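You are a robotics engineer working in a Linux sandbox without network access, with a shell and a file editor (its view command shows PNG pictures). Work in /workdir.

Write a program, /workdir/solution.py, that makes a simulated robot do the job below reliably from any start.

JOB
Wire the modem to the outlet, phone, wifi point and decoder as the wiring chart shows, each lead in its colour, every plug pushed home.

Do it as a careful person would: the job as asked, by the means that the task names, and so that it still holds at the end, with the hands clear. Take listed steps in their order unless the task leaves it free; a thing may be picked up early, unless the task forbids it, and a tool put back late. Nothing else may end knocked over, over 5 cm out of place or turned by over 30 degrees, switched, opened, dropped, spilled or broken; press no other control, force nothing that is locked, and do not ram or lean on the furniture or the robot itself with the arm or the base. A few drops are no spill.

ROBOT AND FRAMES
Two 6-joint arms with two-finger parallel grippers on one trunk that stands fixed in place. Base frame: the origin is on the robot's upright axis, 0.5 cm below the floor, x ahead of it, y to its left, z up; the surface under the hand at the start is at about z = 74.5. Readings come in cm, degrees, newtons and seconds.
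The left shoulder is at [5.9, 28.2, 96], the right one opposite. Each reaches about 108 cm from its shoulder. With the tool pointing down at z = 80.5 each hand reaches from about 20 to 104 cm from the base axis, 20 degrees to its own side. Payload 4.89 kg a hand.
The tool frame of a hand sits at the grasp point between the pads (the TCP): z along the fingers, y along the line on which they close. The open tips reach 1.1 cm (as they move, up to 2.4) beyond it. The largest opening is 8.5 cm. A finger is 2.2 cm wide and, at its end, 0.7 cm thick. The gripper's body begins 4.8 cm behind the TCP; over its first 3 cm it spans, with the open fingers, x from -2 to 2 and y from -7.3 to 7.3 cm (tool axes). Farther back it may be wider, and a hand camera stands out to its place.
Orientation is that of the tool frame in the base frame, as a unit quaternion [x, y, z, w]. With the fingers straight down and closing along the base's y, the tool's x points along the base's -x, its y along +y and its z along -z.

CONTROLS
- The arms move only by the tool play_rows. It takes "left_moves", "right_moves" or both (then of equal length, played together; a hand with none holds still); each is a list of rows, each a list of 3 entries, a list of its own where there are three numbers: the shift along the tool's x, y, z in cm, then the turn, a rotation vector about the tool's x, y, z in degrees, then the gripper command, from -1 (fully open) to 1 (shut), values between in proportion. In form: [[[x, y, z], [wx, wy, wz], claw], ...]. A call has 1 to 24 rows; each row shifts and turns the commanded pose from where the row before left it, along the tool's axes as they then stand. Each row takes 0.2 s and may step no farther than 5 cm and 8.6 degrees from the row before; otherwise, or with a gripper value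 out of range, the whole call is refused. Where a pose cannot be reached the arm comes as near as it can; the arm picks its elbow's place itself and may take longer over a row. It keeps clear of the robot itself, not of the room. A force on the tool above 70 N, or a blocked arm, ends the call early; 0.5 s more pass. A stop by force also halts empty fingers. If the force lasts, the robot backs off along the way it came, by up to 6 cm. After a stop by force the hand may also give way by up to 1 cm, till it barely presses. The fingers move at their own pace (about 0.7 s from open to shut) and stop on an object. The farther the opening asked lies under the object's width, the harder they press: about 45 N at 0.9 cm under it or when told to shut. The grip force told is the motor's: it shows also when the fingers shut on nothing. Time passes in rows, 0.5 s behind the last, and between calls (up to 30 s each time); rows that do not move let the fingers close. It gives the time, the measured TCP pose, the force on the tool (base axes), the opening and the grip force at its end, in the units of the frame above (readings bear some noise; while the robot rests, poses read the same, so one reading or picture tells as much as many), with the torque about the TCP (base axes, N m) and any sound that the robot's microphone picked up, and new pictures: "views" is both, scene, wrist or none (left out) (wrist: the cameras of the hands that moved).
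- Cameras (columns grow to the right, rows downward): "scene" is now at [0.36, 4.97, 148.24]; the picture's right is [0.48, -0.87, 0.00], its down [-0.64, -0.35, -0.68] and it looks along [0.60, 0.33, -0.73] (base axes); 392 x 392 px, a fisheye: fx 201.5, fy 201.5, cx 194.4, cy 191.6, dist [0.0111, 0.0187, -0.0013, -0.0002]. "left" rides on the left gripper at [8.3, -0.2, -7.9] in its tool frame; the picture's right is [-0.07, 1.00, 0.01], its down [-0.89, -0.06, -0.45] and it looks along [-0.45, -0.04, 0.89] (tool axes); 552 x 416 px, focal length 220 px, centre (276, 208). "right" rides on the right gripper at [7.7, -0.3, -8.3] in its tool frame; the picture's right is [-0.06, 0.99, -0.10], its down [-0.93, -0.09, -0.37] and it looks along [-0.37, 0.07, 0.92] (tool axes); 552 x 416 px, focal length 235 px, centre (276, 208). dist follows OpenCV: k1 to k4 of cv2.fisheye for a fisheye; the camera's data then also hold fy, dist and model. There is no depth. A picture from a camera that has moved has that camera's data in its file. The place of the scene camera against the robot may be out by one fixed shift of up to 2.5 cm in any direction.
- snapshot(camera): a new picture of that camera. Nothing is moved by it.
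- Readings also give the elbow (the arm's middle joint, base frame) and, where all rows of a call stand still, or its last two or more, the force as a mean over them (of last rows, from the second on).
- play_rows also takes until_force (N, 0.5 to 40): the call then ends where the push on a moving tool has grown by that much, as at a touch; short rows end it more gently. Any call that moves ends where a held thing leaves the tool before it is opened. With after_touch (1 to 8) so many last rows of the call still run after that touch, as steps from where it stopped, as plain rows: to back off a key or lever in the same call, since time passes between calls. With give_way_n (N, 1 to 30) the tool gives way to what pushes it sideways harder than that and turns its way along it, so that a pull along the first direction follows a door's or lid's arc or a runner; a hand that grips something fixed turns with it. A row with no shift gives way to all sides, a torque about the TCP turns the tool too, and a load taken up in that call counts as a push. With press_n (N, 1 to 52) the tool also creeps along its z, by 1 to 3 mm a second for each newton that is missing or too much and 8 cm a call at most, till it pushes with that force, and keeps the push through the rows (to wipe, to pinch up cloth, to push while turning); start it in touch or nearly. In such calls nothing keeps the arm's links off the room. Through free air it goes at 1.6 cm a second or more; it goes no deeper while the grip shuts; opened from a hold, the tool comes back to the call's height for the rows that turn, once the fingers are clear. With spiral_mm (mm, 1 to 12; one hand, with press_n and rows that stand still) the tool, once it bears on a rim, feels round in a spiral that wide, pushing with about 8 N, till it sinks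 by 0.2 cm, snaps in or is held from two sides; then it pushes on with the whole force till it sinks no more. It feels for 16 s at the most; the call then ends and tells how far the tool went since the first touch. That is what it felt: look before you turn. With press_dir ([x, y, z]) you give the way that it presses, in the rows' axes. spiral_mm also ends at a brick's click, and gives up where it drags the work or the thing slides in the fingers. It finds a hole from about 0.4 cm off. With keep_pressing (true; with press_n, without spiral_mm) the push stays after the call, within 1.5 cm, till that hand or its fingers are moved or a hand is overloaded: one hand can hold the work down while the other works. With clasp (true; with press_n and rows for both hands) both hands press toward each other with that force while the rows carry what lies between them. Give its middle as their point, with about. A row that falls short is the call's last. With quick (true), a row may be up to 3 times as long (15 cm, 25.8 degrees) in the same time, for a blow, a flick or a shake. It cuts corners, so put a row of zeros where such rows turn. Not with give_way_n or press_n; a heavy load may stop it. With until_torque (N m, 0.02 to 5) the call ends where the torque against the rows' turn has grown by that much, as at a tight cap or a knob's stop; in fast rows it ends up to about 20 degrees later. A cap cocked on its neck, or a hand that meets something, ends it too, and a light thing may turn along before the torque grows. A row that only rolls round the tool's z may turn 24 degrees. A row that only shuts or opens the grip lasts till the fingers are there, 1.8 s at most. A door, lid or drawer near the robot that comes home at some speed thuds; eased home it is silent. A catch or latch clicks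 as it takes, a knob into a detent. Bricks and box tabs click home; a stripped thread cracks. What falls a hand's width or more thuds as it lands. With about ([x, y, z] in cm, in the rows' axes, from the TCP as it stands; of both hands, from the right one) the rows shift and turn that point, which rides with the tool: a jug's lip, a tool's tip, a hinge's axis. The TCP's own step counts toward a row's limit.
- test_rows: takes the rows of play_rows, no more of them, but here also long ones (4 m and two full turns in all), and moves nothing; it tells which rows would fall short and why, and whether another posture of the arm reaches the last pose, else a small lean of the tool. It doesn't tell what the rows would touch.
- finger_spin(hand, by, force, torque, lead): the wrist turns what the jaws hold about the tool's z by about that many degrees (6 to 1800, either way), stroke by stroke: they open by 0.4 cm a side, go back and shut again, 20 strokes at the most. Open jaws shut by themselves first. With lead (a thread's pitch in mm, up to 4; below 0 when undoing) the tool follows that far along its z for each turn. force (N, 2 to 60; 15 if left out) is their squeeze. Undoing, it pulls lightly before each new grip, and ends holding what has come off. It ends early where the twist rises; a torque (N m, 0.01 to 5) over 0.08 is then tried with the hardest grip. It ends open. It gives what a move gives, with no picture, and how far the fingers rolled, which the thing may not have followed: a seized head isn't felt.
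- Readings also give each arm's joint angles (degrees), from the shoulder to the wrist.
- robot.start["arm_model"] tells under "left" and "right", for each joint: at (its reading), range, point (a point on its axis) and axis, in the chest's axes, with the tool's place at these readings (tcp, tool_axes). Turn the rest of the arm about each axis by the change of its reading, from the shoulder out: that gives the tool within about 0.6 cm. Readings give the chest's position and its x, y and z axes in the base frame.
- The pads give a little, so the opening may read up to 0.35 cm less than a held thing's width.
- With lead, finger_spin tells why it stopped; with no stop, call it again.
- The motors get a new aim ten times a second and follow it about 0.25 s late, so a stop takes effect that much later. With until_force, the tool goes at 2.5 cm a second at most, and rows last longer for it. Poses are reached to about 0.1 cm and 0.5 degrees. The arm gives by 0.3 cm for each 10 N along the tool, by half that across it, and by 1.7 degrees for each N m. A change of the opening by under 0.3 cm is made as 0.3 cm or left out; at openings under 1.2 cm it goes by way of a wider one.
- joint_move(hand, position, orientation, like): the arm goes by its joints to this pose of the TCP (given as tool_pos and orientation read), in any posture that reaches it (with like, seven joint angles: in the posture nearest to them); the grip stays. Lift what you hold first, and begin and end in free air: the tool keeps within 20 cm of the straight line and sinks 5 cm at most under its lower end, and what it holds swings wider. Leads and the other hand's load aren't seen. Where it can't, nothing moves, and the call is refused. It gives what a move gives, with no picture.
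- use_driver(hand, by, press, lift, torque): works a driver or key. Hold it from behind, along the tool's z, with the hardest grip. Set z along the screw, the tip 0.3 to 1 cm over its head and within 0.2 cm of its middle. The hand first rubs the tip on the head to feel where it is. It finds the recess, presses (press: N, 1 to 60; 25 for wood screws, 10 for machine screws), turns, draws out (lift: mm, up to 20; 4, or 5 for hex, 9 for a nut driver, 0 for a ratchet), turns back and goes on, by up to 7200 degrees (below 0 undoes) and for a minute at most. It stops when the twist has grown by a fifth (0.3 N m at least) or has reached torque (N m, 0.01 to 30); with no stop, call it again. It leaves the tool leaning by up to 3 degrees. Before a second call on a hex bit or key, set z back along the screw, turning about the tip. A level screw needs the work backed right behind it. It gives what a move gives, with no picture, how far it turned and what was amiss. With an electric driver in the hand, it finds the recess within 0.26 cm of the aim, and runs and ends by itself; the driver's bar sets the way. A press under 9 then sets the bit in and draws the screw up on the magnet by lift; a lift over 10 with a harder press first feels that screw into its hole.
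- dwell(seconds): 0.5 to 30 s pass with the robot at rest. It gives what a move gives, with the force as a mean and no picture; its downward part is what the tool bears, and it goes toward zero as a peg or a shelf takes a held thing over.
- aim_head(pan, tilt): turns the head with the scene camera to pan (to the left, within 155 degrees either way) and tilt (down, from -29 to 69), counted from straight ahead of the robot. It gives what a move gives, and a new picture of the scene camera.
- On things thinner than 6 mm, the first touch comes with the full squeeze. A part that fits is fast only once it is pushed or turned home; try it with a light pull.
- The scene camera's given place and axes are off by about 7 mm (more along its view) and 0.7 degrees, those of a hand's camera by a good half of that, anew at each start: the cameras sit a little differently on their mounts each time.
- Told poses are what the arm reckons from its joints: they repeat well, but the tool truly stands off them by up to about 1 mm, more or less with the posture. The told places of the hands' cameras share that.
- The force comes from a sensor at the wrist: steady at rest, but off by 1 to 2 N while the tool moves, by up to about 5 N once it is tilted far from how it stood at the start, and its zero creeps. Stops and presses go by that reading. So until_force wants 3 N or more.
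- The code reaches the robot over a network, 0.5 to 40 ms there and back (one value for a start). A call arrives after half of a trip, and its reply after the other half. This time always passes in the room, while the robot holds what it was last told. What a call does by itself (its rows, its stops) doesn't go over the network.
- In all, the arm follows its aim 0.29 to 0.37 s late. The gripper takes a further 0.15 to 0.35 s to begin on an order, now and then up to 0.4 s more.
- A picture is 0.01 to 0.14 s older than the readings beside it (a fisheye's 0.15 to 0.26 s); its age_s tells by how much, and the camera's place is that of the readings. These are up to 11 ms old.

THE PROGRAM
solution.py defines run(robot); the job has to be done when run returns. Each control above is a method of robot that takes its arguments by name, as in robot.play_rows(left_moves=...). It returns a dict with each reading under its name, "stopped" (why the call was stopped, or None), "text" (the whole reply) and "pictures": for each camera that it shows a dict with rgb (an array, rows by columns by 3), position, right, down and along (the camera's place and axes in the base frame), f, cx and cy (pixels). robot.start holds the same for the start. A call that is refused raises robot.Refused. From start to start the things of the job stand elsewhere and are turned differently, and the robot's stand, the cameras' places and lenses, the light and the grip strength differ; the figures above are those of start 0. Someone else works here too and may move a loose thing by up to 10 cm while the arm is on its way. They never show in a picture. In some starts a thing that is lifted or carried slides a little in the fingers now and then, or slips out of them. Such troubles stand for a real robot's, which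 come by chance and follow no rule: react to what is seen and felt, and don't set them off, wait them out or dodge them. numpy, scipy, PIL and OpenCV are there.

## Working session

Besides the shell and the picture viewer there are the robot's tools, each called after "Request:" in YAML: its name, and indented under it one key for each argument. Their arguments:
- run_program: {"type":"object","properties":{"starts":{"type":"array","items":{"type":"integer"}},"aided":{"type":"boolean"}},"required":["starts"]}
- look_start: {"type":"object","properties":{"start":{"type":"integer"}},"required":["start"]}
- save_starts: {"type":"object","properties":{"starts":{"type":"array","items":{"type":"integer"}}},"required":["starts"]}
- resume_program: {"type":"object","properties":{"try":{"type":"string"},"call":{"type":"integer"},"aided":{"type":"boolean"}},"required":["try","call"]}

Start 0 reads:
t: 0.0
left_tool_pos: [55.37, 28.07, 108.53]
left_orientation: [0.002, 1.0, 0.0, -0.001]
left_wrist_force: [0.0, 0.0, 0.0]
left_wrist_torque: [0.0, 0.0, 0.0]
left_opening: 8.53
left_gripper_force: 0.1
left_joint angles: [0.6, 1.0, 0.0, 97.4, 98.3, 90.0, 0.4]
left_elbow: [6.8, 41.29, 138.5]
right_tool_pos: [52.91, -18.44, 107.77]
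right_orientation: [0.0, 1.0, 0.0, 0.0]
right_wrist_force: [0.0, 0.0, 0.0]
right_wrist_torque: [0.0, 0.0, 0.0]
right_opening: 8.53
right_gripper_force: 0.1
right_joint angles: [11.9, 2.8, 0.0, 96.7, 99.5, 90.0, 11.9]
right_elbow: [7.91, -40.89, 138.4]
chest position: [0.0, -0.0, 96.0]
chest axes: [[1.0, -0.0002, 0.0], [0.0002, 1.0, 0.0], [0.0, 0.0, 1.0]]
head pan, tilt: [29.0, 46.8]
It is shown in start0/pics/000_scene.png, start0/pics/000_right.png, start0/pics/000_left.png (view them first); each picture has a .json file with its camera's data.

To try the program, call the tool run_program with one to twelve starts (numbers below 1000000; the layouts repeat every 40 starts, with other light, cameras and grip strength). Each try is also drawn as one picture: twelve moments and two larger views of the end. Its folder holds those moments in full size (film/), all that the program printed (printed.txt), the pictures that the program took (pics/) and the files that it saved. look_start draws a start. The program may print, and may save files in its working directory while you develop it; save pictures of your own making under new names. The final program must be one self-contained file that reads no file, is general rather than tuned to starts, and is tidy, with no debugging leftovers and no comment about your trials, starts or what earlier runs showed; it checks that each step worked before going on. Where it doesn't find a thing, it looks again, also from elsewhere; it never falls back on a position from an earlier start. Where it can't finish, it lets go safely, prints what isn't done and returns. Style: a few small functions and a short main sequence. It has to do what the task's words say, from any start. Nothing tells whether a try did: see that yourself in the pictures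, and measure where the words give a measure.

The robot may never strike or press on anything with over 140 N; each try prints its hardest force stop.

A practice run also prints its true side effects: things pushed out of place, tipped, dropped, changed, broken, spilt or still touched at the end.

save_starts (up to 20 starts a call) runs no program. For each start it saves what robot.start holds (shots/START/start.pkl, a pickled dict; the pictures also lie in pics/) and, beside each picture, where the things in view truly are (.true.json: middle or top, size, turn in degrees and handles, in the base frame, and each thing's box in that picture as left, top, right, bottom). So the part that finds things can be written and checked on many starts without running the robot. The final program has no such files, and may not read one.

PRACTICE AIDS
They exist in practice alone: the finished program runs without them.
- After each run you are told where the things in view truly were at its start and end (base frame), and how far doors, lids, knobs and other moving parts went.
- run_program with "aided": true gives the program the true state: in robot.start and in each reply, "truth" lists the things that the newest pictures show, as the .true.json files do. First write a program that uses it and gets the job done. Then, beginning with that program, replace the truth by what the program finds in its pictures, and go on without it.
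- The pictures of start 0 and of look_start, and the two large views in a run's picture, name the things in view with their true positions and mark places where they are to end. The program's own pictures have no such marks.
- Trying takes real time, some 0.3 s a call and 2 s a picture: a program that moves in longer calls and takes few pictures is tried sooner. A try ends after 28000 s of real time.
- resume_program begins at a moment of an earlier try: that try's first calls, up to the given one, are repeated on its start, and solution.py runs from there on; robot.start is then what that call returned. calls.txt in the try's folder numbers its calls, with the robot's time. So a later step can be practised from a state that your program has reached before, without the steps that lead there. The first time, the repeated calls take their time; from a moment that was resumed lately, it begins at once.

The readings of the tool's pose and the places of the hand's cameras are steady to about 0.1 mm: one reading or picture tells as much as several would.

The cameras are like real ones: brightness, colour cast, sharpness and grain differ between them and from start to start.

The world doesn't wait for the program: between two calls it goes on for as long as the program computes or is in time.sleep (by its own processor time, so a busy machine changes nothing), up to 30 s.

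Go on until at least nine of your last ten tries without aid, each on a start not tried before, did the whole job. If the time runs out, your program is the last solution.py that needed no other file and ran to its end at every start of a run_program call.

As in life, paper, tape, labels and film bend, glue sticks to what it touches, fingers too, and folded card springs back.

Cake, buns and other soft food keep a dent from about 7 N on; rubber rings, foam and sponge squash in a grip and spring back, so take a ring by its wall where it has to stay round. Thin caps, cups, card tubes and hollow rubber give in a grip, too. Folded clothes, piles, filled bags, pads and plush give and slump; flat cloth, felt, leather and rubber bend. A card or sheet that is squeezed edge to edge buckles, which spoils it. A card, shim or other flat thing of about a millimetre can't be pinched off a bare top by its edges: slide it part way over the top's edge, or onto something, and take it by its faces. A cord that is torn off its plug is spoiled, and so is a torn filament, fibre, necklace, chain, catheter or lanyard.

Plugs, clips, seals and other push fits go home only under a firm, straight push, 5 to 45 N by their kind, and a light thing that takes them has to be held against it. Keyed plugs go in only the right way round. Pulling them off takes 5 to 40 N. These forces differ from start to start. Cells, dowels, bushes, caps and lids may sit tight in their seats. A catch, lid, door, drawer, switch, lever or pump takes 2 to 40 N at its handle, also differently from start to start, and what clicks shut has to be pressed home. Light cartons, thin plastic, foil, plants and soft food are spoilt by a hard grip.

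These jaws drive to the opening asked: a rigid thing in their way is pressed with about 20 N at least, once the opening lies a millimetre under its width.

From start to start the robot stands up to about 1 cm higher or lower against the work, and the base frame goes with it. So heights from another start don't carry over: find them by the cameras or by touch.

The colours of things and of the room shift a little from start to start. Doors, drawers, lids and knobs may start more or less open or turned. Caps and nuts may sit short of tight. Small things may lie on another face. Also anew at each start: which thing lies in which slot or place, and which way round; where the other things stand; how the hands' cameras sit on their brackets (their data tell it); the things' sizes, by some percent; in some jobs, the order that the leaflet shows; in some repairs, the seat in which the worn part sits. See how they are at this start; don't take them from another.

```bash
cd /workdir; ls -laR . | head -50; cat start0/pics/*.json; nproc; free -g; python3 -c "import cv2, scipy, numpy; print(cv2.__version__, scipy.__version__, numpy.__version__)"; pip list 2>/dev/null
```

```text
.:
total 16
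drwxr-xr-x  4 agent agent 4096 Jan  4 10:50 .
drwxr-xr-x 22 root  root  4096 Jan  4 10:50 ..
drwxr-xr-x  2 agent agent 4096 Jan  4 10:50 pics
drwxr-xr-x  3 agent agent 4096 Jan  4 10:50 start0

./pics:
total 8
drwxr-xr-x 2 agent agent 4096 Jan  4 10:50 .
drwxr-xr-x 4 agent agent 4096 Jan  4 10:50 ..

./start0:
total 12
drwxr-xr-x 3 agent agent 4096 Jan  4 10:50 .
drwxr-xr-x 4 agent agent 4096 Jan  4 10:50 ..
drwxr-xr-x 2 agent agent 4096 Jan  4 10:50 pics

./start0/pics:
total 1004
drwxr-xr-x 2 agent agent   4096 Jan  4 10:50 .
drwxr-xr-x 3 agent agent   4096 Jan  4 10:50 ..
-rw-r--r-- 1 agent agent    198 Jan  1  1970 000_left.json
-rw-r--r-- 1 agent agent 360649 Jan  1  1970 000_left.png
-rw-r--r-- 1 agent agent    193 Jan  1  1970 000_right.json
-rw-r--r-- 1 agent agent 378068 Jan  1  1970 000_right.png
-rw-r--r-- 1 agent agent    270 Jan  1  1970 000_scene.json
-rw-r--r-- 1 agent agent 258542 Jan  1  1970 000_scene.png
{"position": [46.98, 27.94, 116.38], "right": [0.0694, 0.9975, -0.0079], "down": [0.8928, -0.0585, 0.4468], "along": [0.4452, -0.0381, -0.8946], "f": 219.9, "cx": 276.0, "cy": 208.0, "age_s": 0.083}{"position": [45.13, -18.79, 116.07], "right": [0.0584, 0.9931, 0.101], "down": [0.925, -0.0919, 0.3686], "along": [0.3754, 0.0719, -0.924], "f": 235.2, "cx": 276.0, "cy": 208.0, "age_s": 0.08}{"position": [0.36, 4.97, 148.24], "right": [0.4845, -0.8748, 0.0], "down": [-0.6377, -0.3532, -0.6846], "along": [0.5988, 0.3317, -0.729], "f": 201.5, "cx": 194.4, "cy": 191.6, "fy": 201.5, "dist": [0.0111, 0.0187, -0.0013, -0.0002], "model": "fisheye", "age_s": 0.188}2
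               total        used        free      shared  buff/cache   available
Mem:               3           0           3           0           0           3
Swap:              0           0           0
4.12.0 1.16.1 2.3.5
```

View /workdir/start0/pics/000_scene.png

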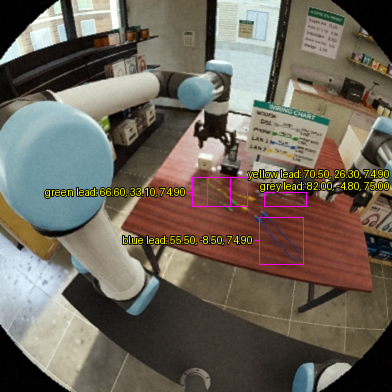

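View /workdir/start0/pics/000_right.png

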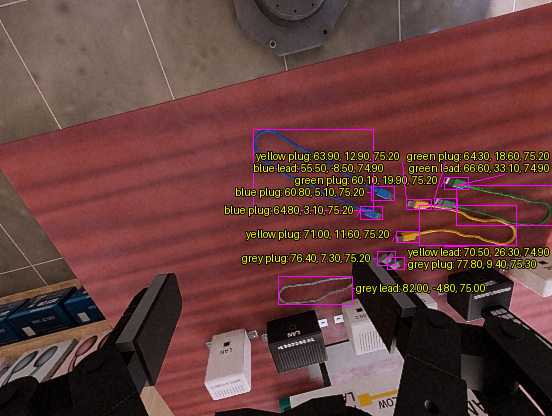

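View /workdir/start0/pics/000_left.png

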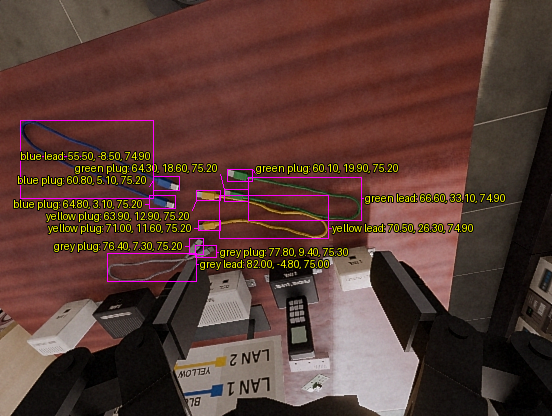

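Request:
save_starts:
  starts: [0,1,2,3,4,5,6,7,8,9,10,11,12,13,14,15,16,17,18,19]

```text
shots/0: start.pkl, pics/000_scene.true.json, pics/000_right.true.json, pics/000_left.true.json
shots/1: start.pkl, pics/000_scene.true.json, pics/000_right.true.json, pics/000_left.true.json
shots/2: start.pkl, pics/000_scene.true.json, pics/000_right.true.json, pics/000_left.true.json
shots/3: start.pkl, pics/000_scene.true.json, pics/000_right.true.json, pics/000_left.true.json
shots/4: start.pkl, pics/000_scene.true.json, pics/000_right.true.json, pics/000_left.true.json
shots/5: start.pkl, pics/000_scene.true.json, pics/000_right.true.json, pics/000_left.true.json
shots/6: start.pkl, pics/000_scene.true.json, pics/000_right.true.json, pics/000_left.true.json
shots/7: start.pkl, pics/000_scene.true.json, pics/000_right.true.json, pics/000_left.true.json
shots/8: start.pkl, pics/000_scene.true.json, pics/000_right.true.json, pics/000_left.true.json
shots/9: start.pkl, pics/000_scene.true.json, pics/000_right.true.json, pics/000_left.true.json
shots/10: start.pkl, pics/000_scene.true.json, pics/000_right.true.json, pics/000_left.true.json
shots/11: start.pkl, pics/000_scene.true.json, pics/000_right.true.json, pics/000_left.true.json
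shots/12: start.pkl, pics/000_scene.true.json, pics/000_right.true.json, pics/000_left.true.json
shots/13: start.pkl, pics/000_scene.true.json, pics/000_right.true.json, pics/000_left.true.json
shots/14: start.pkl, pics/000_scene.true.json, pics/000_right.true.json, pics/000_left.true.json
shots/15: start.pkl, pics/000_scene.true.json, pics/000_right.true.json, pics/000_left.true.json
shots/16: start.pkl, pics/000_scene.true.json, pics/000_right.true.json, pics/000_left.true.json
shots/17: start.pkl, pics/000_scene.true.json, pics/000_right.true.json, pics/000_left.true.json
shots/18: start.pkl, pics/000_scene.true.json, pics/000_right.true.json, pics/000_left.true.json
shots/19: start.pkl, pics/000_scene.true.json, pics/000_right.true.json, pics/000_left.true.json
```

Request:
save_starts:
  starts: [20,21,22,23,24,25,26,27,28,29,30,31,32,33,34,35,36,37,38,39]

```text
shots/20: start.pkl, pics/000_scene.true.json, pics/000_right.true.json, pics/000_left.true.json
shots/21: start.pkl, pics/000_scene.true.json, pics/000_right.true.json, pics/000_left.true.json
shots/22: start.pkl, pics/000_scene.true.json, pics/000_right.true.json, pics/000_left.true.json
shots/23: start.pkl, pics/000_scene.true.json, pics/000_right.true.json, pics/000_left.true.json
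shots/24: start.pkl, pics/000_scene.true.json, pics/000_right.true.json, pics/000_left.true.json
shots/25: start.pkl, pics/000_scene.true.json, pics/000_right.true.json, pics/000_left.true.json
shots/26: start.pkl, pics/000_scene.true.json, pics/000_right.true.json, pics/000_left.true.json
shots/27: start.pkl, pics/000_scene.true.json, pics/000_right.true.json, pics/000_left.true.json
shots/28: start.pkl, pics/000_scene.true.json, pics/000_right.true.json, pics/000_left.true.json
shots/29: start.pkl, pics/000_scene.true.json, pics/000_right.true.json, pics/000_left.true.json
shots/30: start.pkl, pics/000_scene.true.json, pics/000_right.true.json, pics/000_left.true.json
shots/31: start.pkl, pics/000_scene.true.json, pics/000_right.true.json, pics/000_left.true.json
shots/32: start.pkl, pics/000_scene.true.json, pics/000_right.true.json, pics/000_left.true.json
shots/33: start.pkl, pics/000_scene.true.json, pics/000_right.true.json, pics/000_left.true.json
shots/34: start.pkl, pics/000_scene.true.json, pics/000_right.true.json, pics/000_left.true.json
shots/35: start.pkl, pics/000_scene.true.json, pics/000_right.true.json, pics/000_left.true.json
shots/36: start.pkl, pics/000_scene.true.json, pics/000_right.true.json, pics/000_left.true.json
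shots/37: start.pkl, pics/000_scene.true.json, pics/000_right.true.json, pics/000_left.true.json
shots/38: start.pkl, pics/000_scene.true.json, pics/000_right.true.json, pics/000_left.true.json
shots/39: start.pkl, pics/000_scene.true.json, pics/000_right.true.json, pics/000_left.true.json
```

```bash
cd /workdir; mkdir -p dev v; cat > dev/mont.py <<'E'
import sys, cv2, numpy as np
def mont(files, out, cols, scale=1.0, rot=False):
    ims=[cv2.imread(f) if isinstance(f,str) else f for f in files]
    if rot: ims=[i[::-1,::-1].copy() for i in ims]
    ims=[cv2.resize(i,None,fx=scale,fy=scale,interpolation=cv2.INTER_CUBIC if scale>1 else cv2.INTER_AREA) for i in ims]
    h=max(i.shape[0] for i in ims); w=max(i.shape[1] for i in ims)
    rows=(len(ims)+cols-1)//cols
    M=np.zeros((rows*h,cols*w,3),np.uint8)
    for k,i in enumerate(ims):
        if i.ndim==2: i=np.dstack([i]*3)
        M[k//cols*h:k//cols*h+i.shape[0],k%cols*w:k%cols*w+i.shape[1]]=i
    cv2.imwrite(out,M)
if __name__=='__main__':
    mont(sys.argv[4:],sys.argv[1],int(sys.argv[2]),abs(float(sys.argv[3])),float(sys.argv[3])<0)
E
python3 dev/mont.py v/a.png 4 1.2 shots/{0,1,2,3,4,5,6,7,8,9,10,11}/pics/000_scene.png
python3 dev/mont.py v/b.png 2 -1.5 shots/{1,2}/pics/000_{left,right}.png
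```

```text
(no output)
```

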